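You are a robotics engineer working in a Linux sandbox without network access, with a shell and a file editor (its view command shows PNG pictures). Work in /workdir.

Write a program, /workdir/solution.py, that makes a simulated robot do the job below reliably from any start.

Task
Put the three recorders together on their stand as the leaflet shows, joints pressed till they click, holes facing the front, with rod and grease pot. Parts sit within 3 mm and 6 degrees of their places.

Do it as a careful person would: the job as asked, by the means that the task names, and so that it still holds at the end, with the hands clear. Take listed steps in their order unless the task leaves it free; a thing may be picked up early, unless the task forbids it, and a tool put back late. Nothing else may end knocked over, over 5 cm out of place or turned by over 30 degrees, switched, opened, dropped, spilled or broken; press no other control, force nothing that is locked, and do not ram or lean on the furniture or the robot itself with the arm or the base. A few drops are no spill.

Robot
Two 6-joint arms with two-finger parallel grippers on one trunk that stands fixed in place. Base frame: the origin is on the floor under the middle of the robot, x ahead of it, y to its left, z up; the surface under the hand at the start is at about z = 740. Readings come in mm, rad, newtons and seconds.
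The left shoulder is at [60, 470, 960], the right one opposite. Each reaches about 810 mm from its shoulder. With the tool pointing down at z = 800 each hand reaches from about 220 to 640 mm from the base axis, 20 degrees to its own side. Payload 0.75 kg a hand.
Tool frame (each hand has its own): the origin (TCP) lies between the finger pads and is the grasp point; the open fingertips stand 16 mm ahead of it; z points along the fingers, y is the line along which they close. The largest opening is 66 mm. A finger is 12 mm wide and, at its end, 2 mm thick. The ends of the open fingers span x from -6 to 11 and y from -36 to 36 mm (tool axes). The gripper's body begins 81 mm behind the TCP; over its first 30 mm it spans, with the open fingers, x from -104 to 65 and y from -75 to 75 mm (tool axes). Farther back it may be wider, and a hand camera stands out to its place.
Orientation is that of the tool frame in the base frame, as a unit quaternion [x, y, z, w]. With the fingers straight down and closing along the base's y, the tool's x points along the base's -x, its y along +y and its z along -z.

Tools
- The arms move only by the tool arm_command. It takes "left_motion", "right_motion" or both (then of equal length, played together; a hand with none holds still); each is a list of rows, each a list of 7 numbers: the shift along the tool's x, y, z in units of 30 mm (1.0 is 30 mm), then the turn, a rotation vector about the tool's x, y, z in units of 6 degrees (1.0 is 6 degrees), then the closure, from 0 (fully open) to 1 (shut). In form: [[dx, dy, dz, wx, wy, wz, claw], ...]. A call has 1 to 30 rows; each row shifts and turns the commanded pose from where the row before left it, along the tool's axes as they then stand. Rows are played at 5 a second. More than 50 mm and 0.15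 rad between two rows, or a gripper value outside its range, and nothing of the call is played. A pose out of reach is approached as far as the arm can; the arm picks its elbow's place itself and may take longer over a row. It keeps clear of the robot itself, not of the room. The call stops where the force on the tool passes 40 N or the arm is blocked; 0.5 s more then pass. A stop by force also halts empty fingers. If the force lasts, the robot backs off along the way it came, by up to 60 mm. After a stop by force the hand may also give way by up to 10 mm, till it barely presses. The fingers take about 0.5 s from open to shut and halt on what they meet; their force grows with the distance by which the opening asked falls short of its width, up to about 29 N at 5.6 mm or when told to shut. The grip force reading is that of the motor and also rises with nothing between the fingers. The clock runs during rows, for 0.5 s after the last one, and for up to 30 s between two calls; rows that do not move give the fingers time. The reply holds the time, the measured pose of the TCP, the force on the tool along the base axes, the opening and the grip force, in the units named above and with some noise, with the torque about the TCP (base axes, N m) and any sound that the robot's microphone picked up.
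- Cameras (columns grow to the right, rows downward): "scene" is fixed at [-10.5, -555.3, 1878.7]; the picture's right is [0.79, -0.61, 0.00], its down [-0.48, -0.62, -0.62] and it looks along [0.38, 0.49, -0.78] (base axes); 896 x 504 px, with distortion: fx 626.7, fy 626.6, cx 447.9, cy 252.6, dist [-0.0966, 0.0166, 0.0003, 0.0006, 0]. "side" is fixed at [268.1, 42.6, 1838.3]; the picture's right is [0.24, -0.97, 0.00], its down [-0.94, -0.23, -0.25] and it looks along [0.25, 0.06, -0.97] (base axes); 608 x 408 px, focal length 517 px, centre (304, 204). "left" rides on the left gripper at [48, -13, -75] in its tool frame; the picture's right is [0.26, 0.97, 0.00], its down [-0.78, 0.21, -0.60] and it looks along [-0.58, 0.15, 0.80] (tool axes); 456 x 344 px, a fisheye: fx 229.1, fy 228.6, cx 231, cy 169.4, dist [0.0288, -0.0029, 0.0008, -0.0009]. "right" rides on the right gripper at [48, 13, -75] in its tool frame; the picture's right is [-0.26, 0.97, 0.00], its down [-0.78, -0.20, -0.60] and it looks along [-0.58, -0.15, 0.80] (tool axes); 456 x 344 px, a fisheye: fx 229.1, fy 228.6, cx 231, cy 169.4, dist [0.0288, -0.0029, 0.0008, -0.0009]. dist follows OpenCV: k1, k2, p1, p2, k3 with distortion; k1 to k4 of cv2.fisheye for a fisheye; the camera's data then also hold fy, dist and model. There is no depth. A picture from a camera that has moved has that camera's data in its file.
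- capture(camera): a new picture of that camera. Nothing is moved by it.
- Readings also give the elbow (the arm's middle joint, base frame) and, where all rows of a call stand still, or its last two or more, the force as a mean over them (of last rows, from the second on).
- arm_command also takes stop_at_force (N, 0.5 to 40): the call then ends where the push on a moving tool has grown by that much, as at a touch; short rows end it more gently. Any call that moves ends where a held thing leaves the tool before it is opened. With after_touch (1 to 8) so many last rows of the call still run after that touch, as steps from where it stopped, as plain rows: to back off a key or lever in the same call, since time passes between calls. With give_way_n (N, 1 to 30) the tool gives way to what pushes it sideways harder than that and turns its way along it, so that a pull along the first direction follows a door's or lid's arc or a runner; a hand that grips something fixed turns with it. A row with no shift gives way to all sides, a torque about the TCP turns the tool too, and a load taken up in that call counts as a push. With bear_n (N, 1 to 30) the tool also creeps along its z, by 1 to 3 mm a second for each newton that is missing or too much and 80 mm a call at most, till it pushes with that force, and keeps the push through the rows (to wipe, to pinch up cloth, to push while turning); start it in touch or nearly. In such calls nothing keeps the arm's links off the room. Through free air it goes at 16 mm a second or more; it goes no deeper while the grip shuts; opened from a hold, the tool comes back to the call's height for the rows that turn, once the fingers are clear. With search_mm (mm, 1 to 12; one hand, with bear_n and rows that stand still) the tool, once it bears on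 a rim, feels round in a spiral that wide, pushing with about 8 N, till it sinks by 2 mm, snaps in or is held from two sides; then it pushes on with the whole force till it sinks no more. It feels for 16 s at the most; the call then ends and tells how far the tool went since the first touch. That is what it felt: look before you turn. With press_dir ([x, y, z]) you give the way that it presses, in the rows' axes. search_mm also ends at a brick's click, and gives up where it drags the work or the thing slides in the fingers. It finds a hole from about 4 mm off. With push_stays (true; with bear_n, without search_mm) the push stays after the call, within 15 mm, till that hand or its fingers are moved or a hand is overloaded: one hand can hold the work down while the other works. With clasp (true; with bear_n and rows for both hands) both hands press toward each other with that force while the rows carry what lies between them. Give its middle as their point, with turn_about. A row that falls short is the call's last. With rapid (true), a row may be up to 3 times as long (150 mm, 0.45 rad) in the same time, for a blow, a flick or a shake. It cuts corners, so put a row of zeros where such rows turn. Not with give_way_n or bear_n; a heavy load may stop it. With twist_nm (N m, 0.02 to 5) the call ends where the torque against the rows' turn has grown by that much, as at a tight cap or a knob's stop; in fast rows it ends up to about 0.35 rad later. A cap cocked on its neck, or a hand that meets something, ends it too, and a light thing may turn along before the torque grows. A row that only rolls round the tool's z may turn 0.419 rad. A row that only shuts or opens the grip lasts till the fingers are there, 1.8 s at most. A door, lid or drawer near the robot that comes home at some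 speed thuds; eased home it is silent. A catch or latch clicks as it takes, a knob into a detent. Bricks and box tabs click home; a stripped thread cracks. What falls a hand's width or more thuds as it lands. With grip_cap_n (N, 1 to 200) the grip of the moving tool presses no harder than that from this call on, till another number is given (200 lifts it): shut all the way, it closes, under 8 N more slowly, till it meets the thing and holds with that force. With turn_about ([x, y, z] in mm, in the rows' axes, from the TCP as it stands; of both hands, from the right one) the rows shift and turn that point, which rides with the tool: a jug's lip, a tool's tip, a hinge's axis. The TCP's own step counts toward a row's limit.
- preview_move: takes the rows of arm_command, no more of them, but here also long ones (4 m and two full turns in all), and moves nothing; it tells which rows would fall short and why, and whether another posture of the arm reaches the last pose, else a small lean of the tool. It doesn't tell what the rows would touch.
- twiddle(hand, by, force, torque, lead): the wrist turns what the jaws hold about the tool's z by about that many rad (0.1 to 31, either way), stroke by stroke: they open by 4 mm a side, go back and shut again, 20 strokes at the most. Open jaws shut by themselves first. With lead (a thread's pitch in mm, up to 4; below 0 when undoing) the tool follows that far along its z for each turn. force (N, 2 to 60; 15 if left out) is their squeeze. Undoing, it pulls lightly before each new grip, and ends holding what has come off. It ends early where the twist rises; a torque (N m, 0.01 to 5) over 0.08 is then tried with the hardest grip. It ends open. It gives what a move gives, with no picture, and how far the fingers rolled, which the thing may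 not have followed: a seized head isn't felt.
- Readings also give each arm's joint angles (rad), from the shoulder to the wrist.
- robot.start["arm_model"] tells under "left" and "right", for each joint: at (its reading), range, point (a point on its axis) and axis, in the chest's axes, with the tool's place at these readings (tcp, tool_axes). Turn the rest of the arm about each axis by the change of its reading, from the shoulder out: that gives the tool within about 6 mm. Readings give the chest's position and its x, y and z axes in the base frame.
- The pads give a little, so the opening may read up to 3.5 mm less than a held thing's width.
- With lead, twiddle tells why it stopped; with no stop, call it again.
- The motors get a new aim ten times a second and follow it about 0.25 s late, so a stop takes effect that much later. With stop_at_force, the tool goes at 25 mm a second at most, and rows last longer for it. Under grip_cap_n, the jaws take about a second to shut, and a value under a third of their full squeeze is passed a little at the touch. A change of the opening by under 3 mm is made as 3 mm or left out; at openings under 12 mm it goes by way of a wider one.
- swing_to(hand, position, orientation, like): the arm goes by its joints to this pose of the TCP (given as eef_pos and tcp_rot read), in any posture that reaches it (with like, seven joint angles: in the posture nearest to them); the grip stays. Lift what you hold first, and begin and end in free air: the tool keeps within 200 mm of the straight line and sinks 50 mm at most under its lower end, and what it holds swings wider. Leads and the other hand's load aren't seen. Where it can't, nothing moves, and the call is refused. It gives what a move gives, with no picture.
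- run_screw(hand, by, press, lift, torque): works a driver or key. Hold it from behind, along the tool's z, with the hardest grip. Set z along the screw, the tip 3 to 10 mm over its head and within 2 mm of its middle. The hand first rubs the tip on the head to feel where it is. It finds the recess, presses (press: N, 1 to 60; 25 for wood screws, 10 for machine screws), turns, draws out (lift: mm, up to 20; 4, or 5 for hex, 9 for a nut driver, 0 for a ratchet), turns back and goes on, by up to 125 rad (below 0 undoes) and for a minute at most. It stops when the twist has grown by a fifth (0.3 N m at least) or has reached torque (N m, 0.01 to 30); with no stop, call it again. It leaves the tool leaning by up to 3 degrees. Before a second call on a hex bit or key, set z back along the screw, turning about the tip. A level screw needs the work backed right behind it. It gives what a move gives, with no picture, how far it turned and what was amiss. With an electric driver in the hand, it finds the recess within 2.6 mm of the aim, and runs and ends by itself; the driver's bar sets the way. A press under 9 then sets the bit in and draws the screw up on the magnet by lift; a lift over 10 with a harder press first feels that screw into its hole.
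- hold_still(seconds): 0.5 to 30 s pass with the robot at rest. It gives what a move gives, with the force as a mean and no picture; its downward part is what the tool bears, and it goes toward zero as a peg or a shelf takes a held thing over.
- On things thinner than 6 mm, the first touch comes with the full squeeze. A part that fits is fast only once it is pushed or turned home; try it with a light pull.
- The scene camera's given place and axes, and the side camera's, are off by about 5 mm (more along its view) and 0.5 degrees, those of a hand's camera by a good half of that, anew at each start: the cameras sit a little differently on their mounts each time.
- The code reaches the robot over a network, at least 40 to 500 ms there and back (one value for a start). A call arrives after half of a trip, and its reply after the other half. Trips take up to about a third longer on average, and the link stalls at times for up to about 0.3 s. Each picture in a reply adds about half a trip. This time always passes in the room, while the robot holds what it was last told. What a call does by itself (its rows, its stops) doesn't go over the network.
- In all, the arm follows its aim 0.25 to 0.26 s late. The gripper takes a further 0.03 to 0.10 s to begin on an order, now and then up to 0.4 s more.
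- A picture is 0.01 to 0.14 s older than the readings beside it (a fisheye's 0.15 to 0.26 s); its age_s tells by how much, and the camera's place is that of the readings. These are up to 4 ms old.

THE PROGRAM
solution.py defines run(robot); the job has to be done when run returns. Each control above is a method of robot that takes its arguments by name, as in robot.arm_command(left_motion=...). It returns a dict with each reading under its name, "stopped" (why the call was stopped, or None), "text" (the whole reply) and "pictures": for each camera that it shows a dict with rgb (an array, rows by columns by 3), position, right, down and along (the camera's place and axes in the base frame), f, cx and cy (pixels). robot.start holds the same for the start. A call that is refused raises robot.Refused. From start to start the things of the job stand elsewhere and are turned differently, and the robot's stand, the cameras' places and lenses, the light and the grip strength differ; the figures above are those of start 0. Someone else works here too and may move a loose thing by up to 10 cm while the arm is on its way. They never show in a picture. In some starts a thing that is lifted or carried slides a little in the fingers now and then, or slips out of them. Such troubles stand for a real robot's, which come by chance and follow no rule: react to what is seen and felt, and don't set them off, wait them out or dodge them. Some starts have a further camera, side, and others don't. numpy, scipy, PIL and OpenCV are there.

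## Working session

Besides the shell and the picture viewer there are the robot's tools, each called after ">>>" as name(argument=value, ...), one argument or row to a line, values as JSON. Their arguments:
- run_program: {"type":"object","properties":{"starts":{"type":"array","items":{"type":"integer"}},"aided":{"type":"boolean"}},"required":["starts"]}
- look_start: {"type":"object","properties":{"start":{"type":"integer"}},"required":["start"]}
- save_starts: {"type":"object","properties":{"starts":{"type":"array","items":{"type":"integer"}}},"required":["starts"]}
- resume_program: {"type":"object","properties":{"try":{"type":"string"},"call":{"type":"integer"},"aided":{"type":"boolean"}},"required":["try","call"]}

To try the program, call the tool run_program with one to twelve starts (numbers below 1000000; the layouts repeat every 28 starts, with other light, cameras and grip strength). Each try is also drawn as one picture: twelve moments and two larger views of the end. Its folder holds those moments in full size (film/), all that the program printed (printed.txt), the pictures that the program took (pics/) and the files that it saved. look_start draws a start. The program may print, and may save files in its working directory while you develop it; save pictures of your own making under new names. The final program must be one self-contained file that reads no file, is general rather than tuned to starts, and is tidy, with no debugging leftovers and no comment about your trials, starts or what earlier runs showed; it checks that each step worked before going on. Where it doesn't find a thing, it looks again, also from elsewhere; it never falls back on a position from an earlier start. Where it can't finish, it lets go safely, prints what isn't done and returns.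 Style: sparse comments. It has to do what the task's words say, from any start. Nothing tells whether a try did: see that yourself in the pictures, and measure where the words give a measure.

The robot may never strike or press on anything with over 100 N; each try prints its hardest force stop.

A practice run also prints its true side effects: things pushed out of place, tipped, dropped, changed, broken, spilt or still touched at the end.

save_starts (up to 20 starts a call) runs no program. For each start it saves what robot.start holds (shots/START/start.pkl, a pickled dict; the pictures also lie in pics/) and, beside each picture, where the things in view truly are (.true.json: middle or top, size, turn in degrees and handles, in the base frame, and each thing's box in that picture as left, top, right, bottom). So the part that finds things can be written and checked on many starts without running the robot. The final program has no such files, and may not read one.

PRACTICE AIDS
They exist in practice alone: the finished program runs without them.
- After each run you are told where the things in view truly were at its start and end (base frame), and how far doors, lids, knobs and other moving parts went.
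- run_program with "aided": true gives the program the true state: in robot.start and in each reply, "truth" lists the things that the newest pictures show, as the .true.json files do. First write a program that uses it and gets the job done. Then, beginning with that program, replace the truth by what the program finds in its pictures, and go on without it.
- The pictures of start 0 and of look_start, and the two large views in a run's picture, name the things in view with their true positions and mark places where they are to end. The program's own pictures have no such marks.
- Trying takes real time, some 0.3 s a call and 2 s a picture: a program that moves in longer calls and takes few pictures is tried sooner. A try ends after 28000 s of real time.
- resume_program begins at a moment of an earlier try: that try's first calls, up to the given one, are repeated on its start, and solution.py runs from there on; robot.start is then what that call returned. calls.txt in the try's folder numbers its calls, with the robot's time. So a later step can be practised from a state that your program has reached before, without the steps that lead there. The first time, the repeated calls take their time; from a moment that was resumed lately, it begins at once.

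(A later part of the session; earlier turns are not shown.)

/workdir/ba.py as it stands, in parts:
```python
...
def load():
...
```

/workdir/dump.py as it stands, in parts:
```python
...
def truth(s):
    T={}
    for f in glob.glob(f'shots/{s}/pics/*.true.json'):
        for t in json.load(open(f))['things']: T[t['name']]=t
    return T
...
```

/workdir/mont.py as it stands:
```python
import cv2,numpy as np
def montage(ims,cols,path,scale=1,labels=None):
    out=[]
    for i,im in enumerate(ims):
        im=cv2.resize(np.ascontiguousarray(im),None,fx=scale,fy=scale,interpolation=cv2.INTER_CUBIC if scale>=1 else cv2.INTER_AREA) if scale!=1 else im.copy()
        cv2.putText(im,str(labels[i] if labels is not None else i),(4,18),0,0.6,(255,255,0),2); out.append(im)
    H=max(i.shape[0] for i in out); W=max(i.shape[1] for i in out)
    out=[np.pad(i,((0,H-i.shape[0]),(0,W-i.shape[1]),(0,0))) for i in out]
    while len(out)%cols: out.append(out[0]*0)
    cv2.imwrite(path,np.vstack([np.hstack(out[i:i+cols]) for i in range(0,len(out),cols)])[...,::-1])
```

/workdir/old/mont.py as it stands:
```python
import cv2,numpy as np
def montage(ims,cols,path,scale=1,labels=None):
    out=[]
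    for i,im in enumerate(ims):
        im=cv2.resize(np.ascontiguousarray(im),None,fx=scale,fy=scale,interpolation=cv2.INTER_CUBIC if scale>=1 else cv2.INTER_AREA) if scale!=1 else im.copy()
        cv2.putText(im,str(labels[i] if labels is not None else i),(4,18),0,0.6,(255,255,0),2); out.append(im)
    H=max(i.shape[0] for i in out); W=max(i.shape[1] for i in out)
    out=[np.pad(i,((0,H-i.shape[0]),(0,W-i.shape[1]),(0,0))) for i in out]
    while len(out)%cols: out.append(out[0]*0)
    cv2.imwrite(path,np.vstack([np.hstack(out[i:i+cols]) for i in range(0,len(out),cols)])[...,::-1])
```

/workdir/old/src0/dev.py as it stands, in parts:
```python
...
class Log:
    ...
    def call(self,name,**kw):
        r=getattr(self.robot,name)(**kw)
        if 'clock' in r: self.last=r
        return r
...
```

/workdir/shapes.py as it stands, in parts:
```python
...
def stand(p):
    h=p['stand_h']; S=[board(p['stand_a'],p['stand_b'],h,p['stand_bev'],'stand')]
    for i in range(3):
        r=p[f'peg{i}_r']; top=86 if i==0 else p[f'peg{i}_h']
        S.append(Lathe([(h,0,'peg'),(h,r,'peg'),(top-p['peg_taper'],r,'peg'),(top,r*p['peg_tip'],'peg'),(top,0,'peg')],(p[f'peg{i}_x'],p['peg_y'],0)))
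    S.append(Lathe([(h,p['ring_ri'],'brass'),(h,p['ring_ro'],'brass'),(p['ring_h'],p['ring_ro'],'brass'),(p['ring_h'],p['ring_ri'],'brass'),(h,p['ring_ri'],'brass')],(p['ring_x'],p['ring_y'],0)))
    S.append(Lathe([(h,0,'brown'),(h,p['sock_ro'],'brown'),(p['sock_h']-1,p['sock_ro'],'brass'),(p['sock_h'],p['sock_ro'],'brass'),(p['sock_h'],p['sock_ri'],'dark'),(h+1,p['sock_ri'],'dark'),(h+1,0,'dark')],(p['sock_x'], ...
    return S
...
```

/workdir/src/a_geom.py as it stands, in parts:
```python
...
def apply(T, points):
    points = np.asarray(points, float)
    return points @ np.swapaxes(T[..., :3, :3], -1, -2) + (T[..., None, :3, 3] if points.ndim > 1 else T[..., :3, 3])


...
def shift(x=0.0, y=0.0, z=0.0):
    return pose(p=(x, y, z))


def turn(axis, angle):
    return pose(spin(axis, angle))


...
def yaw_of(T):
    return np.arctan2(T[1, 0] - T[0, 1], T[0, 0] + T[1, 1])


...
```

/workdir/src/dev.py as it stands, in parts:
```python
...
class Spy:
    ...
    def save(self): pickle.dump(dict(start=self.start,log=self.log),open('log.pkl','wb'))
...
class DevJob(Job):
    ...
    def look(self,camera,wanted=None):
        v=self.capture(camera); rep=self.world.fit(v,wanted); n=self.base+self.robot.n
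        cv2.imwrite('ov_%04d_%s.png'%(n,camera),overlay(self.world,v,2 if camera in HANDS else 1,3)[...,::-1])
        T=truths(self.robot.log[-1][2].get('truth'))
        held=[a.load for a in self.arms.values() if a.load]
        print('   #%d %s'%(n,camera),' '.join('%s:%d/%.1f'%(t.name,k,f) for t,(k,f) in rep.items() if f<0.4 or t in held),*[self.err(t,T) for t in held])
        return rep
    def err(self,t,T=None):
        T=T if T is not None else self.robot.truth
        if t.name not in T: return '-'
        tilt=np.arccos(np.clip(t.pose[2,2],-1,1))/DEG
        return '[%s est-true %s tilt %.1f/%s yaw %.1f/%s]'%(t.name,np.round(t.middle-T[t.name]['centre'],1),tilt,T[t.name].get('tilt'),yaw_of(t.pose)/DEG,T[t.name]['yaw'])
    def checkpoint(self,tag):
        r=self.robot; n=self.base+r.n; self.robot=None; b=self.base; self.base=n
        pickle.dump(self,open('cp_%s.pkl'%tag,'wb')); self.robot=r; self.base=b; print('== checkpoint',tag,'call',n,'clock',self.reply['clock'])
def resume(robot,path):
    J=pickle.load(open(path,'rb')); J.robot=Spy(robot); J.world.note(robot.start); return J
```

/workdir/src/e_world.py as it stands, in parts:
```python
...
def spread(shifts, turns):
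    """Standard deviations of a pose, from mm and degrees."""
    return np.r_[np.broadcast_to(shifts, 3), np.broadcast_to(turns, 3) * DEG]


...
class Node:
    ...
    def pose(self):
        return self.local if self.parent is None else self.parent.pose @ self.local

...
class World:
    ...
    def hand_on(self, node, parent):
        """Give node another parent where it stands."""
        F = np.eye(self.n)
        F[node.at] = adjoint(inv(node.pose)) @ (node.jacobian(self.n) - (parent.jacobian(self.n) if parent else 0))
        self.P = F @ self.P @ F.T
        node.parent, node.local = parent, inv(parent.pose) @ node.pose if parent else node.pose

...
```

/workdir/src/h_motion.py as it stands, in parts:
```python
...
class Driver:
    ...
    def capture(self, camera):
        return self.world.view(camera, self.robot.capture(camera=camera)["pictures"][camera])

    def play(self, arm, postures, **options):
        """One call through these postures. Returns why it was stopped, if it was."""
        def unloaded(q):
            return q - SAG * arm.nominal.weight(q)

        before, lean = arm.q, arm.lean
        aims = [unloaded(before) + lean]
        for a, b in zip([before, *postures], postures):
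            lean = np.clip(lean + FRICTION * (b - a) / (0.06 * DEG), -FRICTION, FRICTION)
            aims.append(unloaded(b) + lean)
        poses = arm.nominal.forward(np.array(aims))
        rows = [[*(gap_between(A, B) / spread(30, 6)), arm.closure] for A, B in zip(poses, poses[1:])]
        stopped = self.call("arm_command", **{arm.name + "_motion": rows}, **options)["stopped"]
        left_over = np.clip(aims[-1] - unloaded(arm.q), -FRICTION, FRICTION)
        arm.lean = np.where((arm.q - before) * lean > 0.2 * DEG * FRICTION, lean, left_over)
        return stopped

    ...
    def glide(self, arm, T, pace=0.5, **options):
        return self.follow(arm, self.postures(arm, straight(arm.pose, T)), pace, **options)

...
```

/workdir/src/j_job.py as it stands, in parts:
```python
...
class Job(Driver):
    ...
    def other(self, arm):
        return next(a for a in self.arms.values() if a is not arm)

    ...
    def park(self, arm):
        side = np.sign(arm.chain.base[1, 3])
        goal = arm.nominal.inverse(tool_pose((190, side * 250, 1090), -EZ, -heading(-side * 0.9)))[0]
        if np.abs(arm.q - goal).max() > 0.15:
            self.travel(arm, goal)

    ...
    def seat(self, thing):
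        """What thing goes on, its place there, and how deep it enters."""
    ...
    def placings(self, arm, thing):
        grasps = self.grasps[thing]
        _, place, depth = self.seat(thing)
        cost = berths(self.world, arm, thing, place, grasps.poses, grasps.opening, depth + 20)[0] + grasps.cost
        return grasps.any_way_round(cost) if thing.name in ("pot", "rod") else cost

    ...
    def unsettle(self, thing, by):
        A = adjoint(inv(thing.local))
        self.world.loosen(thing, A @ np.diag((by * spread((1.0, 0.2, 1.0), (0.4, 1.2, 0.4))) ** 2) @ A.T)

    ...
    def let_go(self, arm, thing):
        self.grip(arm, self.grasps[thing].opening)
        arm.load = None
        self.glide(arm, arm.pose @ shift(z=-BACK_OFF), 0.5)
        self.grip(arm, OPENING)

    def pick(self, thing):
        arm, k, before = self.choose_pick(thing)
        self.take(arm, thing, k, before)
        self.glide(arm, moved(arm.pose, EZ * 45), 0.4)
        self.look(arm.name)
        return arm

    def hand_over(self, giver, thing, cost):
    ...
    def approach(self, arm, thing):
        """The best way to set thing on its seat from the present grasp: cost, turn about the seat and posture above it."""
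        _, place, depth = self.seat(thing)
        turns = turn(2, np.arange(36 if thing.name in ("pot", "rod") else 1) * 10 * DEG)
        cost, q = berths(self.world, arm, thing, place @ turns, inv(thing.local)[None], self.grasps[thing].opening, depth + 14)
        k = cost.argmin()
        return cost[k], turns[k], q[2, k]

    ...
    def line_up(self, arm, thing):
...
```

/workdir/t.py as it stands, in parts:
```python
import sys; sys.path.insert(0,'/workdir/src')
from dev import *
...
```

>>> run_program(
  starts=[22],
  aided=true,
)

```text
start 22: the program ran to its end; ended at 156 s after 79 calls; force stops 0; side effects: none; picture: runs/008_start22/film.png
truly, at the start (base frame, mm): recorder stand middle [515.0, 164.0, 783.0], turned -89.0 degrees; brown foot joint middle [551.0, -318.0, 792.0], turned -84.0 degrees; cream foot joint middle [419.0, 563.0, 776.0], turned -70.0 degrees; black foot joint middle [623.0, -329.0, 767.0], turned 101.0 degrees; cleaning rod middle [510.0, -203.0, 772.0], turned -93.0 degrees; cork grease pot middle [700.0, 507.0, 750.0], turned -99.0 degrees; brown middle joint middle [517.0, -94.0, 772.0], turned -93.0 degrees; brown head joint middle [548.0, 476.0, 772.0], turned -86.0 degrees; cream middle joint middle [513.0, -149.0, 772.0], turned -93.0 degrees; cream head joint middle [557.0, 341.0, 772.0], turned -86.0 degrees; black middle joint middle [519.0, -39.0, 772.0], turned -93.0 degrees; black head joint middle [553.0, 406.0, 772.0], turned -86.0 degrees; long felted rest middle [518.0, -117.0, 756.0], turned -93.0 degrees
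truly, at the end (base frame, mm): recorder stand middle [516.0, 164.0, 783.0], turned -89.0 degrees; brown foot joint middle [551.0, -318.0, 792.0], turned -84.0 degrees; cream foot joint middle [516.0, 180.0, 800.0], turned -92.0 degrees; black foot joint middle [623.0, -329.0, 767.0], turned 101.0 degrees; cleaning rod middle [510.0, -203.0, 772.0], turned -93.0 degrees; cork grease pot middle [700.0, 507.0, 750.0], turned -99.0 degrees; brown middle joint middle [517.0, -94.0, 772.0], turned -93.0 degrees; brown head joint middle [548.0, 476.0, 772.0], turned -86.0 degrees; cream middle joint middle [513.0, -149.0, 772.0], turned -93.0 degrees; cream head joint middle [557.0, 341.0, 772.0], turned -86.0 degrees; black middle joint middle [519.0, -39.0, 772.0], turned -93.0 degrees; black head joint middle [553.0, 406.0, 772.0], turned -86.0 degrees; long felted rest middle [518.0, -117.0, 756.0], turned -93.0 degrees; short felted rest middle [553.0, 408.0, 755.0], turned -86.0 degrees; recorder leaflet middle [904.0, 207.0, 873.0], turned -96.0 degrees
yaw -70.0/-70.0]
[cream middle est-true [-10.5  -1.6  -0.4] tilt 90.1/90 yaw -93.5/-93.0]
[cream head est-true [-9.9 -1.7 -0.1] tilt 90.0/90 yaw -85.9/-86.0]
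[black foot est-true [-11.3  -1.2   0.2] tilt 0.0/0 yaw 101.0/101.0]
[black middle est-true [-10.4  -1.9  -0.7] tilt 90.2/90 yaw -93.4/-93.0]
[black head est-true [-10.   -1.9  -0.2] tilt 90.0/90 yaw -86.0/-86.0]
== checkpoint cal call 37 clock 99.0
  ways [('left', np.float64(0.3)), ('left', np.float64(30.0)), ('right', np.float64(inf)), ('right', np.float64(inf)), ('right', inf)]
   #40 left 
   #43 left 
  took cream foot left h 31 tilt 60 off 0.7 gap 19.8 of 18.5
   #50 left cream foot:78/0.9 [cream foot est-true [-9.8 -2.1 -0.7] tilt 1.1/0 yaw -70.2/-71.0]
== checkpoint picked call 50 clock 121.5
0.15422724399175852
   #52 left cream foot:79/0.9 [cream foot est-true [-10.5  -2.4  -1.3] tilt 0.5/1 yaw -88.4/-92.0]
  doubt [0.38 0.6 ] off [-2.63  1.15 55.73]
   #54 right stand:368/0.3 cream foot:34/0.8 [cream foot est-true [-10.2  -1.5  -1. ] tilt 0.3/1 yaw -88.2/-92.0]
  doubt [0.36 0.51] off [-2.55  2.55 56.02]
== checkpoint lined call 58 clock 135.8
[cream foot est-true [-9.9 -2.4 -1.5] tilt 0.4/2 yaw -88.3/-92.0]
   #59 right stand:353/0.3 pot:14/0.2 cream foot:38/0.7 black head:13/0.3 [cream foot est-true [-9.9 -2.4 -1.3] tilt 0.4/2 yaw -88.3/-92.0]
44 [ 0.24 -0.56 45.32] [-1.7, 1.5, 0.8] None
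40 [-0.08  1.3  44.42] [-2.4, 0.4, 1.2] None
36 [ 0.4  -0.77 36.68] [0.2, 0.0, 1.2] None
32 [ 0.61 -1.63 30.41] [-2.1, 1.5, 0.2] None
28 [ 0.92 -1.08 28.91] [-2.1, 0.3, 1.9] None
24 [ 0.57 -1.01 23.31] [-0.8, -0.1, 1.5] None
20 [ 0.38 -0.66 19.07] [-3.9, 3.0, 1.3] None
16 [ 0.47 -0.75 17.06] [-4.1, 1.5, 1.9] None
12 [ 0.69 -0.41 11.07] [-1.9, 0.2, 2.1] None
8 [ 0.06 -0.79  7.32] [-5.6, 0.9, 2.1] None
4 [ 0.47 -0.47  5.32] [-3.2, 0.4, 3.4] None
0 [ 0.11 -0.08 -0.64] [-4.4, 0.1, 3.3] None
-4 [ 0.23  0.12 -1.  ] [-7.2, 2.8, 8.6] None
   #73 right stand:301/0.3 cream foot:25/0.6 black head:8/0.2 [cream foot est-true [-10.5  -1.4  -0.9] tilt 0.2/0 yaw -88.4/-92.0]
   #74 left short rest:6/0.0 cream foot:78/0.8 [cream foot est-true [-10.8  -1.6  -0.7] tilt 0.6/0 yaw -88.3/-92.0]
   #78 right stand:368/0.3 pot:10/0.3 cream foot:52/0.1 black head:10/0.1
   #79 left cream foot:111/0.1
[cream foot est-true [-2.  24.8 32.3] tilt 0.2/0 yaw -87.8/-92.0] [[  1.    -0.02  -0.   -42.7 ]
 [  0.02   1.    -0.     9.47]
 [  0.     0.     1.    56.26]
 [  0.     0.     0.     1.  ]]
== checkpoint placed call 79 clock 155.3
```

```bash
cd /workdir; cat > mv.py <<'E'
import sys,glob,cv2
from mont import montage
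run=sys.argv[1]; ims=[];lab=[]; sc=1; cols=2
for a in sys.argv[2:]:
    if a[0]=='s': sc=float(a[1:]); continue
    if a[0]=='c': cols=int(a[1:]); continue
    for f in sorted(glob.glob(f'runs/{run}*/ov_{int(a):04d}_*.png')): ims.append(cv2.imread(f)[...,::-1]); lab.append(a)
montage(ims,cols,'v/a.png',sc,lab)
E
python3 mv.py 008 43 52 59 73 s0.8; head -30 runs/008_start22/printed.txt
```

```text
   #5 scene leaflet:157/0.1
   #6 side leaflet:119/0.2 pot:13/0.3
   #8 left 
   #11 left brown middle:42/0.3 cream foot:8/0.0 black middle:61/0.4
   #14 left leaflet:23/0.3 brown middle:8/0.4 black middle:13/0.2
   #16 left brown middle:53/0.2 black middle:36/0.3
   #19 left stand:92/0.2
   #21 left 
   #24 right 
   #27 right 
   #29 right 
   #31 right 
   #34 right 
   #36 right 
[stand est-true [-9.5 -2.1  0. ] tilt 0.0/0 yaw -88.6/-89.0]
[leaflet est-true [-33.2  -1.   -0.5] tilt 0.0/0 yaw -96.0/-96.0]
[pot est-true [-10.1  -2.2   0.3] tilt 0.0/0 yaw -99.0/-99.0]
[rod est-true [-10.4  -1.9  -0.4] tilt 90.1/90 yaw -93.4/-93.0]
[long rest est-true [-10.9  -2.3  -1.4] tilt 0.0/0 yaw -93.4/-93.0]
[short rest est-true [-10.8  -1.3  -1.6] tilt 0.0/0 yaw -85.9/-86.0]
[brown foot est-true [-10.5  -1.3   0.3] tilt 0.0/0 yaw -84.0/-84.0]
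[brown middle est-true [-11.1  -1.4  -0.7] tilt 90.2/90 yaw -93.4/-93.0]
[brown head est-true [-10.   -2.   -0.4] tilt 90.1/90 yaw -86.0/-86.0]
[cream foot est-true [-9.4 -1.9  0. ] tilt 0.0/0 yaw -70.0/-70.0]
[cream middle est-true [-10.5  -1.6  -0.4] tilt 90.1/90 yaw -93.5/-93.0]
[cream head est-true [-9.9 -1.7 -0.1] tilt 90.0/90 yaw -85.9/-86.0]
[black foot est-true [-11.3  -1.2   0.2] tilt 0.0/0 yaw 101.0/101.0]
[black middle est-true [-10.4  -1.9  -0.7] tilt 90.2/90 yaw -93.4/-93.0]
[black head est-true [-10.   -1.9  -0.2] tilt 90.0/90 yaw -86.0/-86.0]
== checkpoint cal call 37 clock 99.0
```

View /workdir/v/a.png

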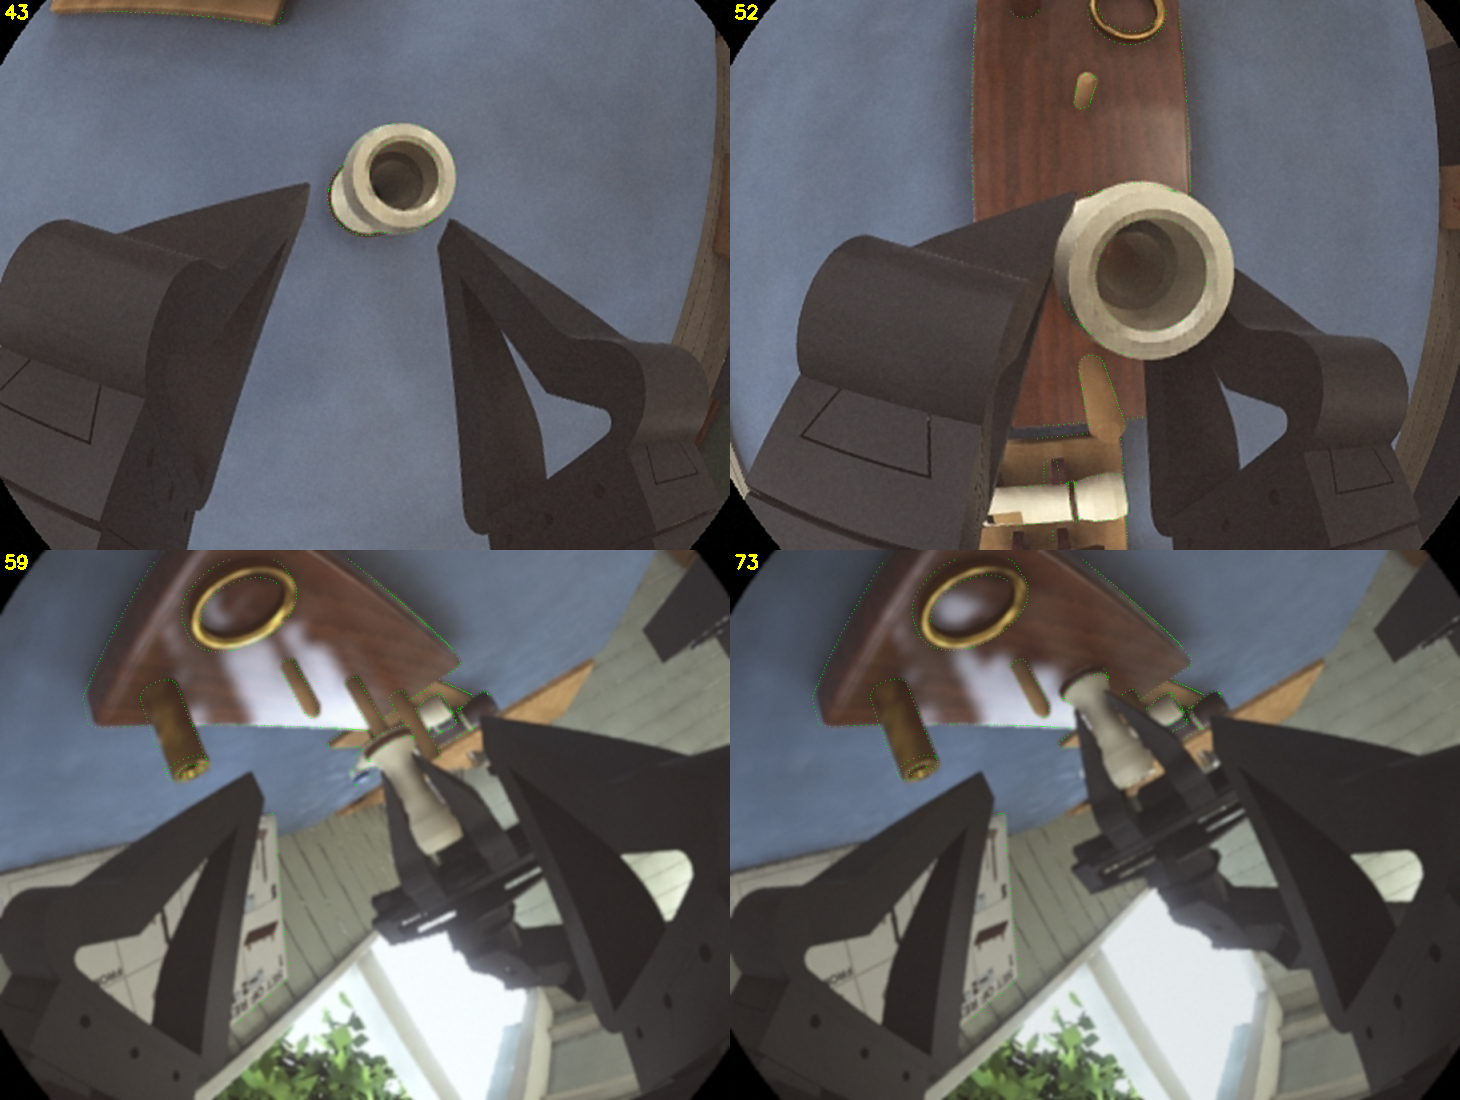

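```bash
cd /workdir; cat > solution.py <<'E'
import sys; sys.path.insert(0,'/workdir/src')
from dev import *
def run(robot):
    J=resume(robot,'/workdir/runs/008_start22/cp_placed.pkl'); W=J.world; th=J.things
    try:
        t=th['cream foot']; W.put(t,J.stand,inv(J.stand.pose)@J.seat(t)[1],spread((1,1,0.3),0.3)); J.look('left'); print(J.err(t),t.local[:3,3])
        for a in J.arms.values(): J.park(a)
        t=th['cream middle']; arm=J.pick(t); J.checkpoint('picked')
        print(J.approach(arm,t)[0])
        if J.approach(arm,t)[0]>5: arm=J.hand_over(arm,t,J.placings(J.other(arm),t)); J.checkpoint('handed')
        place=J.line_up(arm,t); J.checkpoint('lined'); print(J.err(t))
        o=J.other(arm).name; J.look(o)
        d=-arm.pose[2,:3]
        r=J.call('arm_command',**{arm.name+'_motion':[[0]*6+[1]]*10},bear_n=4,press_dir=list(d)); print(r['text']); print(apply(inv(place),t.pose[:3,3]))
        J.unsettle(t,1); J.look(o); J.look(arm.name); print(apply(inv(place),t.pose[:3,3]))
        r=J.call('arm_command',**{arm.name+'_motion':[[0]*6+[1]]*10},bear_n=20,search_mm=4,press_dir=list(d)); print(r['text']); print(apply(inv(place),t.pose[:3,3]))
        J.unsettle(t,2); J.look(o); J.look(arm.name); print(apply(inv(place),t.pose[:3,3]))
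        J.checkpoint('pressed')
    finally: J.robot.save()
E
```

```text
(no output)
```

>>> resume_program(
  try="008_start22",
  call=79,
  aided=true,
)

```text
start 22: the program ran to its end; ended at 239 s after 49 calls; force stops 0; side effects: rec soprano middle is still touched; picture: runs/009_start22/film.png
truly, at the start (base frame, mm): recorder stand middle [515.0, 164.0, 783.0], turned -89.0 degrees; brown foot joint middle [551.0, -318.0, 792.0], turned -84.0 degrees; cream foot joint middle [419.0, 563.0, 776.0], turned -70.0 degrees; black foot joint middle [623.0, -329.0, 767.0], turned 101.0 degrees; cleaning rod middle [510.0, -203.0, 772.0], turned -93.0 degrees; cork grease pot middle [700.0, 507.0, 750.0], turned -99.0 degrees; brown middle joint middle [517.0, -94.0, 772.0], turned -93.0 degrees; brown head joint middle [548.0, 476.0, 772.0], turned -86.0 degrees; cream middle joint middle [513.0, -149.0, 772.0], turned -93.0 degrees; cream head joint middle [557.0, 341.0, 772.0], turned -86.0 degrees; black middle joint middle [519.0, -39.0, 772.0], turned -93.0 degrees; black head joint middle [553.0, 406.0, 772.0], turned -86.0 degrees; long felted rest middle [518.0, -117.0, 756.0], turned -93.0 degrees
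truly, at the end (base frame, mm): recorder stand middle [516.0, 164.0, 783.0], turned -89.0 degrees; brown foot joint middle [551.0, -318.0, 792.0], turned -84.0 degrees; cream foot joint middle [516.0, 180.0, 800.0], turned -92.0 degrees; black foot joint middle [623.0, -329.0, 767.0], turned 101.0 degrees; cleaning rod middle [510.0, -203.0, 772.0], turned -93.0 degrees; cork grease pot middle [700.0, 507.0, 750.0], turned -99.0 degrees; brown middle joint middle [517.0, -94.0, 772.0], turned -93.0 degrees; brown head joint middle [548.0, 476.0, 772.0], turned -86.0 degrees; cream middle joint middle [517.0, 180.0, 904.0], turned -87.0 degrees; cream head joint middle [557.0, 341.0, 772.0], turned -86.0 degrees; black middle joint middle [519.0, -39.0, 772.0], turned -93.0 degrees; black head joint middle [553.0, 406.0, 772.0], turned -86.0 degrees; long felted rest middle [518.0, -117.0, 756.0], turned -93.0 degrees; short felted rest middle [553.0, 408.0, 755.0], turned -86.0 degrees; recorder leaflet middle [904.0, 207.0, 873.0], turned -96.0 degrees
 right cream middle:61/0.7 [cream middle est-true [-9.6 -1.2 -1.1] tilt 0.1/0 yaw -88.6/-88.0]
clock: 232.8
left_eef_pos: [509.5, 175.6, 921.1]
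left_tcp_rot: [-0.492, 0.634, -0.351, -0.481]
left_force: [-1.5, 1.9, 7.2]
left_mean force: [0.3, 0.54, 2.34]
left_moment: [0.21, 0.19, 0.01]
left_finger_gap: 18.2
left_grasp_force: 30.1
left_joint angles: [0.216, 0.789, 0.0, 1.307, 1.286, 1.478, 1.079]
left_elbow: [309.1, 415.0, 1129.0]
right_eef_pos: [506.7, 56.0, 880.5]
right_tcp_rot: [0.727, 0.152, 0.351, -0.57]
right_force: [-2.1, -2.3, 1.1]
right_mean force: [-2.03, -1.77, 0.95]
right_moment: [0.05, -0.03, 0.02]
right_finger_gap: 65.9
right_grasp_force: 0.0
right_joint angles: [0.73, 0.932, 0.0, 1.323, -0.784, -0.731, -1.747]
right_elbow: [266.0, -286.1, 1091.1]
left joints allow a turn about the tool's z of: [4.014, -1.92]
chest position: [-0.2, 0.0, 960.0]
chest axes: [[1.0, 0.0, 0.0002], [0.0, 1.0, 0.0], [-0.0002, 0.0, 1.0]]
[ 0.42  1.39 10.88]
   #124 right cream middle:51/0.8 [cream middle est-true [-9.2 -1.3 -1.5] tilt 0.5/1 yaw -88.4/-88.0]
   #125 left cream middle:93/0.8 [cream middle est-true [-9.1 -0.8 -0.8] tilt 0.7/1 yaw -88.6/-88.0]
[ 0.47  1.45 11.43]
clock: 237.9
left_eef_pos: [510.2, 176.0, 910.5]
left_tcp_rot: [-0.494, 0.625, -0.354, -0.49]
left_force: [0.4, 0.1, 1.1]
left_mean force: [-2.67, 2.14, 9.55]
left_moment: [0.09, 0.03, 0.05]
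left_finger_gap: 18.2
left_grasp_force: 30.9
left_joint angles: [0.213, 0.817, 0.0, 1.309, 1.307, 1.482, 1.061]
left_elbow: [313.1, 414.9, 1122.0]
right_eef_pos: [506.8, 56.5, 880.4]
right_tcp_rot: [0.727, 0.152, 0.351, -0.57]
right_force: [-0.1, -0.8, -0.4]
right_mean force: [-1.54, -1.71, 0.83]
right_moment: [-0.08, 0.01, 0.0]
right_finger_gap: 65.9
right_grasp_force: 0.0
right_joint angles: [0.73, 0.934, 0.0, 1.323, -0.784, -0.731, -1.749]
right_elbow: [266.0, -286.1, 1091.1]
left joints allow a turn about the tool's z of: [4.014, -1.92]
the left tool went since the first touch: [1.1, 0.6, -10.4]
chest position: [-0.1, 0.0, 960.0]
chest axes: [[1.0, 0.0, 0.0], [0.0, 1.0, 0.0], [0.0, 0.0, 1.0]]
heard: snap
stopped in row 10 (left hand): it sank and bears again, or is held from two sides; the commanded pose is now the measured one
[1.52 0.67 0.76]
   #127 right cream middle:35/0.8 [cream middle est-true [-9.6 -1.7 -0.8] tilt 1.3/1 yaw -88.1/-87.0]
   #128 left cream middle:81/0.8 [cream middle est-true [-9.5 -0.8 -0.2] tilt 1.0/1 yaw -88.1/-87.0]
[-0.67  0.34  1.05]
== checkpoint pressed call 128 clock 237.9
```

```bash
cd /workdir; grep -v '^left_\|^right_\|^chest' runs/009_start22/printed.txt | head -40; python3 - <<'E'
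import pickle
L=pickle.load(open('/workdir/runs/009_start22/log.pkl','rb'))['log']
print([k for k in L[-3][2] ]); print({k:v for k,v in L[-3][2].items() if k in('heard','stopped')})
E
ls runs/009_start22/ov*
```

```text
   #80 left 
[cream foot est-true [-9.9 -2.3 -0.1] tilt 0.1/0 yaw -88.7/-92.0] [-15.89   0.81  23.91]
  ways [('left', np.float64(inf)), ('left', np.float64(inf)), ('left', inf), ('right', np.float64(inf)), ('right', np.float64(30.8)), ('right', np.float64(6.5))]
   #84 right 
   #88 right 
  took cream middle right h 64 tilt -15 off 0.6 gap 17.5 of 20.3
   #95 right brown middle:76/0.4 cream middle:113/1.0 [cream middle est-true [-11.3  -3.1   0.7] tilt 90.0/91 yaw -94.4/-94.0]
== checkpoint picked call 95 clock 184.9
inf
   #97 right stand:124/0.4 cream middle:120/0.7 [cream middle est-true [-9.5 -2.6 -0.5] tilt 52.1/52 yaw 1.4/-6.0]
   #99 left stand:89/0.2 cream middle:103/1.0 [cream middle est-true [-10.   -2.2  -0.4] tilt 52.4/52 yaw 1.9/-6.0]
   #102 left stand:107/0.3 brown middle:5/0.0 cream middle:117/0.9 [cream middle est-true [-10.   -2.3   0.2] tilt 52.3/52 yaw 1.9/-6.0]
  took cream middle left h 96 tilt 15 off 1.9 gap 18.2 of 21.1
   #112 left stand:106/0.3 brown middle:6/0.0 cream middle:123/1.0 [cream middle est-true [-10.   -1.9   0.6] tilt 52.2/52 yaw 1.7/-6.0]
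== checkpoint handed call 112 clock 211.2
   #115 left cream middle:102/0.8 black middle:24/0.3 [cream middle est-true [-9.1 -1.3 -0.7] tilt 0.6/1 yaw -88.9/-88.0]
  doubt [0.4  0.62] off [ 1.77 -0.93 25.58]
   #117 right cream middle:62/0.8 [cream middle est-true [-9.3 -1.5 -1. ] tilt 0.1/0 yaw -88.5/-88.0]
  doubt [0.29 0.49] off [ 1.25 -1.27 24.2 ]
== checkpoint lined call 121 clock 229.7
[cream middle est-true [-9.4 -1.3 -1.1] tilt 0.2/0 yaw -88.6/-88.0]
   #122 right cream middle:61/0.7 [cream middle est-true [-9.6 -1.2 -1.1] tilt 0.1/0 yaw -88.6/-88.0]
clock: 232.8
left joints allow a turn about the tool's z of: [4.014, -1.92]
[ 0.42  1.39 10.88]
   #124 right cream middle:51/0.8 [cream middle est-true [-9.2 -1.3 -1.5] tilt 0.5/1 yaw -88.4/-88.0]
   #125 left cream middle:93/0.8 [cream middle est-true [-9.1 -0.8 -0.8] tilt 0.7/1 yaw -88.6/-88.0]
[ 0.47  1.45 11.43]
clock: 237.9
left joints allow a turn about the tool's z of: [4.014, -1.92]
the left tool went since the first touch: [1.1, 0.6, -10.4]
heard: snap
stopped in row 10 (left hand): it sank and bears again, or is held from two sides; the commanded pose is now the measured one
[1.52 0.67 0.76]
   #127 right cream middle:35/0.8 [cream middle est-true [-9.6 -1.7 -0.8] tilt 1.3/1 yaw -88.1/-87.0]
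   #128 left cream middle:81/0.8 [cream middle est-true [-9.5 -0.8 -0.2] tilt 1.0/1 yaw -88.1/-87.0]
[-0.67  0.34  1.05]
== checkpoint pressed call 128 clock 237.9
['stopped', 'text', 'clock', 'left_eef_pos', 'left_tcp_rot', 'left_force', 'left_mean force', 'left_moment', 'left_finger_gap', 'left_grasp_force', 'left_joint angles', 'left_elbow', 'right_eef_pos', 'right_tcp_rot', 'right_force', 'right_mean force', 'right_moment', 'right_finger_gap', 'right_grasp_force', 'right_joint angles', 'right_elbow', "left joints allow a turn about the tool's z of", 'the left tool went since the first touch', 'chest position', 'chest axes', 'heard', 'stopped in row 10 (left hand)', 'truth', 'pictures']
{'stopped': 'stopped in row 10 (left hand): it sank and bears again, or is held from two sides; the commanded pose is now the measured one', 'heard': 'snap'}
runs/009_start22/ov_0080_left.png
runs/009_start22/ov_0084_right.png
runs/009_start22/ov_0088_right.png
runs/009_start22/ov_0095_right.png
runs/009_start22/ov_0097_right.png
runs/009_start22/ov_0099_left.png
runs/009_start22/ov_0102_left.png
runs/009_start22/ov_0112_left.png
runs/009_start22/ov_0115_left.png
runs/009_start22/ov_0117_right.png
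runs/009_start22/ov_0122_right.png
runs/009_start22/ov_0124_right.png
runs/009_start22/ov_0125_left.png
runs/009_start22/ov_0127_right.png
runs/009_start22/ov_0128_left.png
```

```bash
cd /workdir; python3 - <<'E'
import pickle
for r in ('008','009'):
  L=pickle.load(open(f'/workdir/runs/{r}_start22/log.pkl','rb'))['log']
  print([(i,l[2]['heard']) for i,l in enumerate(L) if 'heard' in l[2]])
print(L[-1][2]['truth'])
E
cat > solution.py <<'E'
import sys; sys.path.insert(0,'/workdir/src')
from dev import *
def run(robot):
    J=resume(robot,'/workdir/runs/009_start22/cp_pressed.pkl'); W=J.world; th=J.things
    try:
        t=th['cream middle']; arm=t.parent; arm.lean*=0
        def show():
            J.capture('right'); print({k:(v['centre'],v['yaw'],v['tilt']) for k,v in J.robot.truth.items() if k in('cream foot','cream middle','stand')},'est yaw %.1f'%(yaw_of(t.pose)/DEG),J.reply['left_moment'],J.reply['left_force'],J.reply.get('heard'))
        place=J.seat(t)[1]
        for a in (6,12,18,6,0):
            J.glide(arm,place@turn(2,a*DEG)@inv(t.local),0.3); show()
        for z in (5,10,0):
            J.glide(arm,place@shift(z=z)@inv(t.local),0.3); show()
        W.hand_on(t,th['cream foot']); J.let_go(arm,t); show()
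        J.look('left'); J.look('right'); print(J.err(t))
        for a in J.arms.values(): J.park(a)
        t=th['cream head']; arm=J.pick(t); J.checkpoint('picked')
        print(J.approach(arm,t)[0])
        if J.approach(arm,t)[0]>5: arm=J.hand_over(arm,t,J.placings(J.other(arm),t)); J.checkpoint('handed')
        place=J.line_up(arm,t); J.checkpoint('lined'); print(J.err(t))
        o=J.other(arm).name; J.look(o)
        d=-arm.pose[2,:3]
        r=J.call('arm_command',**{arm.name+'_motion':[[0]*6+[1]]*10},bear_n=22,search_mm=4,press_dir=list(d)); print(r['stopped'],r.get('heard'),r['left_mean force']); print(apply(inv(place),t.pose[:3,3]))
        J.unsettle(t,2); J.look(o); J.look(arm.name); print(apply(inv(place),t.pose[:3,3]))
        J.checkpoint('pressed')
        arm.lean*=0; W.hand_on(t,th['cream middle']); J.let_go(arm,t); J.look('left'); J.look('right'); print(J.err(t)); print(J.robot.truth['cream head'])
    finally: J.robot.save()
E
```

```text
[]
[(46, 'snap')]
[{'name': 'recorder stand', 'centre': [516.0, 164.0, 783.0], 'size': [250.0, 110.0, 86.0], 'yaw': -89.0, 'tilt': 0, 'foot_top_z': [740.0, 826.0]}, {'name': 'brown foot joint', 'centre': [551.0, -318.0, 792.0], 'size': [40.0, 40.0, 105.0], 'yaw': -84.0, 'tilt': 0, 'foot_top_z': [740.0, 845.0]}, {'name': 'cream foot joint', 'centre': [516.0, 180.0, 800.0], 'size': [31.0, 31.0, 72.0], 'yaw': -92.0, 'tilt': 1, 'foot_top_z': [764.0, 837.0]}, {'name': 'black foot joint', 'centre': [623.0, -329.0, 767.0], 'size': [25.0, 25.0, 55.0], 'yaw': 101.0, 'tilt': 0, 'foot_top_z': [740.0, 795.0]}, {'name': 'cleaning rod', 'centre': [510.0, -203.0, 772.0], 'size': [14.0, 14.0, 225.0], 'yaw': -93.0, 'tilt': 90, 'foot_top_z': [764.0, 780.0]}, {'name': 'cork grease pot', 'centre': [700.0, 507.0, 750.0], 'size': [30.0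, 30.0, 21.0], 'yaw': -99.0, 'tilt': 0, 'foot_top_z': [740.0, 761.0]}, {'name': 'brown middle joint', 'centre': [517.0, -94.0, 772.0], 'size': [29.0, 29.0, 229.0], 'yaw': -93.0, 'tilt': 90, 'foot_top_z': [757.0, 786.0]}, {'name': 'brown head joint', 'centre': [548.0, 476.0, 772.0], 'size': [37.0, 37.0, 178.0], 'yaw': -86.0, 'tilt': 90, 'foot_top_z': [753.0, 790.0]}, {'name': 'cream middle joint', 'centre': [517.0, 180.0, 904.0], 'size': [22.0, 22.0, 161.0], 'yaw': -87.0, 'tilt': 1, 'foot_top_z': [824.0, 985.0]}, {'name': 'cream head joint', 'centre': [557.0, 341.0, 772.0], 'size': [28.0, 28.0, 123.0], 'yaw': -86.0, 'tilt': 90, 'foot_top_z': [758.0, 786.0]}, {'name': 'black middle joint', 'centre': [519.0, -39.0, 772.0], 'size': [18.0, 18.0, 123.0], 'yaw': -93.0, 'tilt': 90, 'foot_top_z': [763.0, 781.0]}, {'name': 'black head joint', 'centre': [553.0, 406.0, 772.0], 'size': [23.0, 23.0, 93.0], 'yaw': -86.0, 'tilt': 90, 'foot_top_z': [760.0, 783.0]}, {'name': 'long felted rest', 'centre': [518.0, -117.0, 756.0], 'size': [213.0, 220.0, 31.0], 'yaw': -93.0, 'tilt': 0, 'foot_top_z': [740.0, 771.0]}, {'name': 'short felted rest', 'centre': [553.0, 408.0, 755.0], 'size': [195.0, 130.0, 30.0], 'yaw': -86.0, 'tilt': 0, 'foot_top_z': [740.0, 770.0]}, {'name': 'recorder leaflet', 'centre': [904.0, 207.0, 873.0], 'size': [420.0, 193.0, 265.0], 'yaw': -96.0, 'tilt': 0, 'foot_top_z': [740.0, 1005.0]}]
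```

>>> resume_program(
  try="009_start22",
  call=128,
  aided=true,
)

```text
start 22: the program ran to its end; ended at 326 s after 53 calls; force stops 0; side effects: none; picture: runs/010_start22/film.png
truly, at the start (base frame, mm): recorder stand middle [515.0, 164.0, 783.0], turned -89.0 degrees; brown foot joint middle [551.0, -318.0, 792.0], turned -84.0 degrees; cream foot joint middle [419.0, 563.0, 776.0], turned -70.0 degrees; black foot joint middle [623.0, -329.0, 767.0], turned 101.0 degrees; cleaning rod middle [510.0, -203.0, 772.0], turned -93.0 degrees; cork grease pot middle [700.0, 507.0, 750.0], turned -99.0 degrees; brown middle joint middle [517.0, -94.0, 772.0], turned -93.0 degrees; brown head joint middle [548.0, 476.0, 772.0], turned -86.0 degrees; cream middle joint middle [513.0, -149.0, 772.0], turned -93.0 degrees; cream head joint middle [557.0, 341.0, 772.0], turned -86.0 degrees; black middle joint middle [519.0, -39.0, 772.0], turned -93.0 degrees; black head joint middle [553.0, 406.0, 772.0], turned -86.0 degrees; long felted rest middle [518.0, -117.0, 756.0], turned -93.0 degrees
truly, at the end (base frame, mm): recorder stand middle [516.0, 164.0, 783.0], turned -89.0 degrees; brown foot joint middle [551.0, -318.0, 792.0], turned -84.0 degrees; cream foot joint middle [515.0, 180.0, 800.0], turned -92.0 degrees; black foot joint middle [623.0, -329.0, 767.0], turned 101.0 degrees; cleaning rod middle [510.0, -203.0, 772.0], turned -93.0 degrees; cork grease pot middle [700.0, 507.0, 750.0], turned -99.0 degrees; brown middle joint middle [517.0, -94.0, 772.0], turned -93.0 degrees; brown head joint middle [548.0, 476.0, 772.0], turned -86.0 degrees; cream middle joint middle [516.0, 179.0, 904.0], turned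 -88.0 degrees; cream head joint middle [512.0, 181.0, 1033.0], turned -89.0 degrees; black middle joint middle [519.0, -39.0, 772.0], turned -93.0 degrees; black head joint middle [553.0, 406.0, 772.0], turned -86.0 degrees; long felted rest middle [518.0, -117.0, 756.0], turned -93.0 degrees; short felted rest middle [553.0, 409.0, 755.0], turned -86.0 degrees; recorder leaflet middle [904.0, 207.0, 873.0], turned -96.0 degrees
), 'cream middle': ([515.0, 178.0, 904.0], -88.0, 1)} est yaw -88.8 [0.02, 0.12, 0.01] [1.7, -0.9, -1.1] None
{'stand': ([516.0, 164.0, 783.0], -89.0, 0), 'cream foot': ([516.0, 179.0, 804.0], -93.0, 1), 'cream middle': ([515.0, 178.0, 908.0], -88.0, 1)} est yaw -88.9 [0.06, 0.15, 0.06] [3.0, -1.1, -2.9] None
{'stand': ([516.0, 164.0, 783.0], -89.0, 0), 'cream foot': ([516.0, 179.0, 802.0], -92.0, 0), 'cream middle': ([515.0, 178.0, 906.0], -88.0, 1)} est yaw -89.1 [0.14, 0.14, -0.02] [-1.6, 1.3, 1.1] None
{'stand': ([516.0, 164.0, 783.0], -89.0, 0), 'cream foot': ([515.0, 180.0, 800.0], -92.0, 0), 'cream middle': ([515.0, 180.0, 904.0], -88.0, 0)} est yaw -89.1 [0.04, -0.04, 0.06] [-0.8, -0.1, -2.1] None
   #149 left 
   #150 right pot:24/0.3
[cream middle est-true [-9.5 -2.   0.6] tilt 0.3/0 yaw -89.1/-88.0]
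  ways [('left', np.float64(1.2)), ('left', np.float64(31.0)), ('right', np.float64(inf)), ('right', np.float64(inf)), ('right', inf)]
   #155 left brown head:32/0.3
   #158 left brown head:29/0.2
  took cream head left h 59 tilt -15 off 0.6 gap 21.1 of 23.5
   #163 left stand:75/0.3 cream head:197/0.9 [cream head est-true [-9.2 -1.9  0.2] tilt 89.6/90 yaw -85.7/-86.0]
== checkpoint picked call 163 clock 289.6
0.2532921114002053
   #166 left cream head:180/0.8 [cream head est-true [-9.6 -2.8 -0.2] tilt 0.4/1 yaw -88.5/-88.0]
  doubt [0.33 0.45] off [-0.17 -1.46 31.13]
   #168 right cream head:134/0.6 [cream head est-true [-10.   -2.7  -0. ] tilt 0.7/1 yaw -88.5/-88.0]
  doubt [0.3  0.34] off [-0.72 -2.3  29.56]
== checkpoint lined call 172 clock 314.2
[cream head est-true [-9.9 -2.8 -0.6] tilt 0.2/0 yaw -88.7/-88.0]
   #173 right cream head:133/0.7 [cream head est-true [-9.9 -2.6 -0.4] tilt 0.4/1 yaw -88.7/-89.0]
stopped in row 10 (left hand): it sank and bears again, or is held from two sides; the commanded pose is now the measured one None [-1.16, 1.72, 5.37]
[4.94 4.16 3.54]
   #175 right pot:19/0.4 cream head:125/0.7 [cream head est-true [-10.2  -2.3   0.6] tilt 3.8/3 yaw -89.0/-89.0]
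   #176 left cream middle:24/0.0 cream head:168/0.6 [cream head est-true [-9.6 -2.1 -0.2] tilt 4.4/3 yaw -89.0/-89.0]
[4.85 3.77 4.57]
== checkpoint pressed call 176 clock 319.5
   #180 left stand:82/0.2 cream foot:13/0.1 cream head:145/0.2
   #181 right 
[cream head est-true [-8.2 -6.9  0.8] tilt 4.1/4 yaw -89.0/-89.0]
{'name': 'cream head joint', 'centre': [512.0, 181.0, 1033.0], 'size': [28.0, 28.0, 123.0], 'yaw': -89.0, 'tilt': 4, 'foot_top_z': [971.0, 1096.0]}
```

```bash
cd /workdir; head -6 runs/010_start22/printed.txt; python3 mv.py 010 166 173 175 176 s0.8;  python3 - <<'E'
import pickle
L=pickle.load(open(f'/workdir/runs/010_start22/log.pkl','rb'))['log']
print(L[45][2]['text']); print(L[43][2]['left_eef_pos'],L[43][2]['clock'])
for i in (44,46,47,51,52): print([(t['name'],t['centre'],t['tilt'],t['yaw']) for t in L[i][2]['truth'] if 'cream' in t['name']])
E
```

```text
{'stand': ([516.0, 164.0, 783.0], -89.0, 0), 'cream foot': ([515.0, 179.0, 800.0], -86.0, 1), 'cream middle': ([516.0, 179.0, 904.0], -82.0, 0)} est yaw -82.5 [0.02, 0.09, -0.06] [3.4, 1.1, 0.6] None
{'stand': ([516.0, 164.0, 783.0], -89.0, 0), 'cream foot': ([516.0, 179.0, 800.0], -80.0, 0), 'cream middle': ([516.0, 179.0, 904.0], -76.0, 0)} est yaw -76.7 [0.0, 0.19, -0.12] [2.7, 0.0, 2.6] None
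{'stand': ([516.0, 164.0, 783.0], -89.0, 0), 'cream foot': ([516.0, 179.0, 800.0], -74.0, 0), 'cream middle': ([516.0, 179.0, 904.0], -70.0, 0)} est yaw -70.6 [0.1, 0.22, -0.09] [1.0, 0.9, 2.5] None
{'stand': ([516.0, 164.0, 783.0], -89.0, 0), 'cream foot': ([516.0, 179.0, 800.0], -86.0, 0), 'cream middle': ([515.0, 179.0, 904.0], -82.0, 0)} est yaw -82.5 [0.08, 0.19, 0.13] [-4.5, 2.1, 5.6] None
{'stand': ([516.0, 164.0, 783.0], -89.0, 0), 'cream foot': ([516.0, 179.0, 800.0], -92.0, 0), 'cream middle': ([516.0, 179.0, 904.0], -88.0, 0)} est yaw -88.6 [0.08, 0.17, 0.07] [-5.1, 1.8, 5.4] None
{'stand': ([516.0, 164.0, 783.0], -89.0, 0), 'cream foot': ([516.0, 179.0, 800.0], -92.0, 1), 'cream middle': ([515.0, 178.0, 904.0], -88.0, 1)} est yaw -88.8 [0.02, 0.12, 0.01] [1.7, -0.9, -1.1] None
clock: 319.5
left_eef_pos: [512.2, 160.1, 1031.7]
left_tcp_rot: [0.573, -0.001, 0.82, 0.024]
left_force: [0.0, 0.1, 3.3]
left_mean force: [-1.16, 1.72, 5.37]
left_moment: [0.01, 0.01, -0.03]
left_finger_gap: 20.9
left_grasp_force: 29.7
left_joint angles: [0.853, 0.536, 0.0, 1.881, 0.771, -1.405, 2.653]
left_elbow: [194.1, 316.0, 1188.0]
right_eef_pos: [512.4, 68.6, 1026.0]
right_tcp_rot: [0.793, 0.132, 0.246, -0.541]
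right_force: [-0.9, -0.7, 0.1]
right_mean force: [-2.51, -2.08, 0.18]
right_moment: [-0.02, -0.02, -0.01]
right_finger_gap: 65.9
right_grasp_force: 0.0
right_joint angles: [0.721, 0.723, 0.0, 1.054, -1.801, -0.576, -0.513]
right_elbow: [242.0, -310.0, 1146.0]
left joints allow a turn about the tool's z of: [5.585, -0.349]
the left tool went since the first touch: [1.1, -3.8, -6.0]
chest position: [-0.2, 0.0, 960.0]
chest axes: [[1.0, 0.0, 0.0001], [0.0, 1.0, 0.0], [-0.0001, 0.0, 1.0]]
stopped in row 10 (left hand): it sank and bears again, or is held from two sides; the commanded pose is now the measured one
[512.4, 164.4, 1047.7] 314.2
[('cream foot joint', [515.0, 180.0, 800.0], 0, -92.0), ('cream middle joint', [515.0, 180.0, 904.0], 0, -88.0), ('cream head joint', [515.0, 180.0, 1049.0], 1, -89.0)]
[('cream foot joint', [516.0, 179.0, 800.0], 1, -92.0), ('cream middle joint', [517.0, 177.0, 904.0], 2, -88.0), ('cream head joint', [514.0, 176.0, 1034.0], 3, -89.0)]
[('cream foot joint', [515.0, 179.0, 800.0], 1, -92.0), ('cream middle joint', [517.0, 177.0, 904.0], 2, -88.0), ('cream head joint', [514.0, 176.0, 1034.0], 3, -89.0)]
[('cream foot joint', [515.0, 180.0, 800.0], 0, -92.0), ('cream middle joint', [516.0, 179.0, 904.0], 0, -88.0), ('cream head joint', [512.0, 181.0, 1033.0], 4, -89.0)]
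[('cream foot joint', [515.0, 180.0, 800.0], 0, -92.0), ('cream middle joint', [516.0, 179.0, 904.0], 0, -88.0), ('cream head joint', [512.0, 181.0, 1033.0], 4, -89.0)]
```

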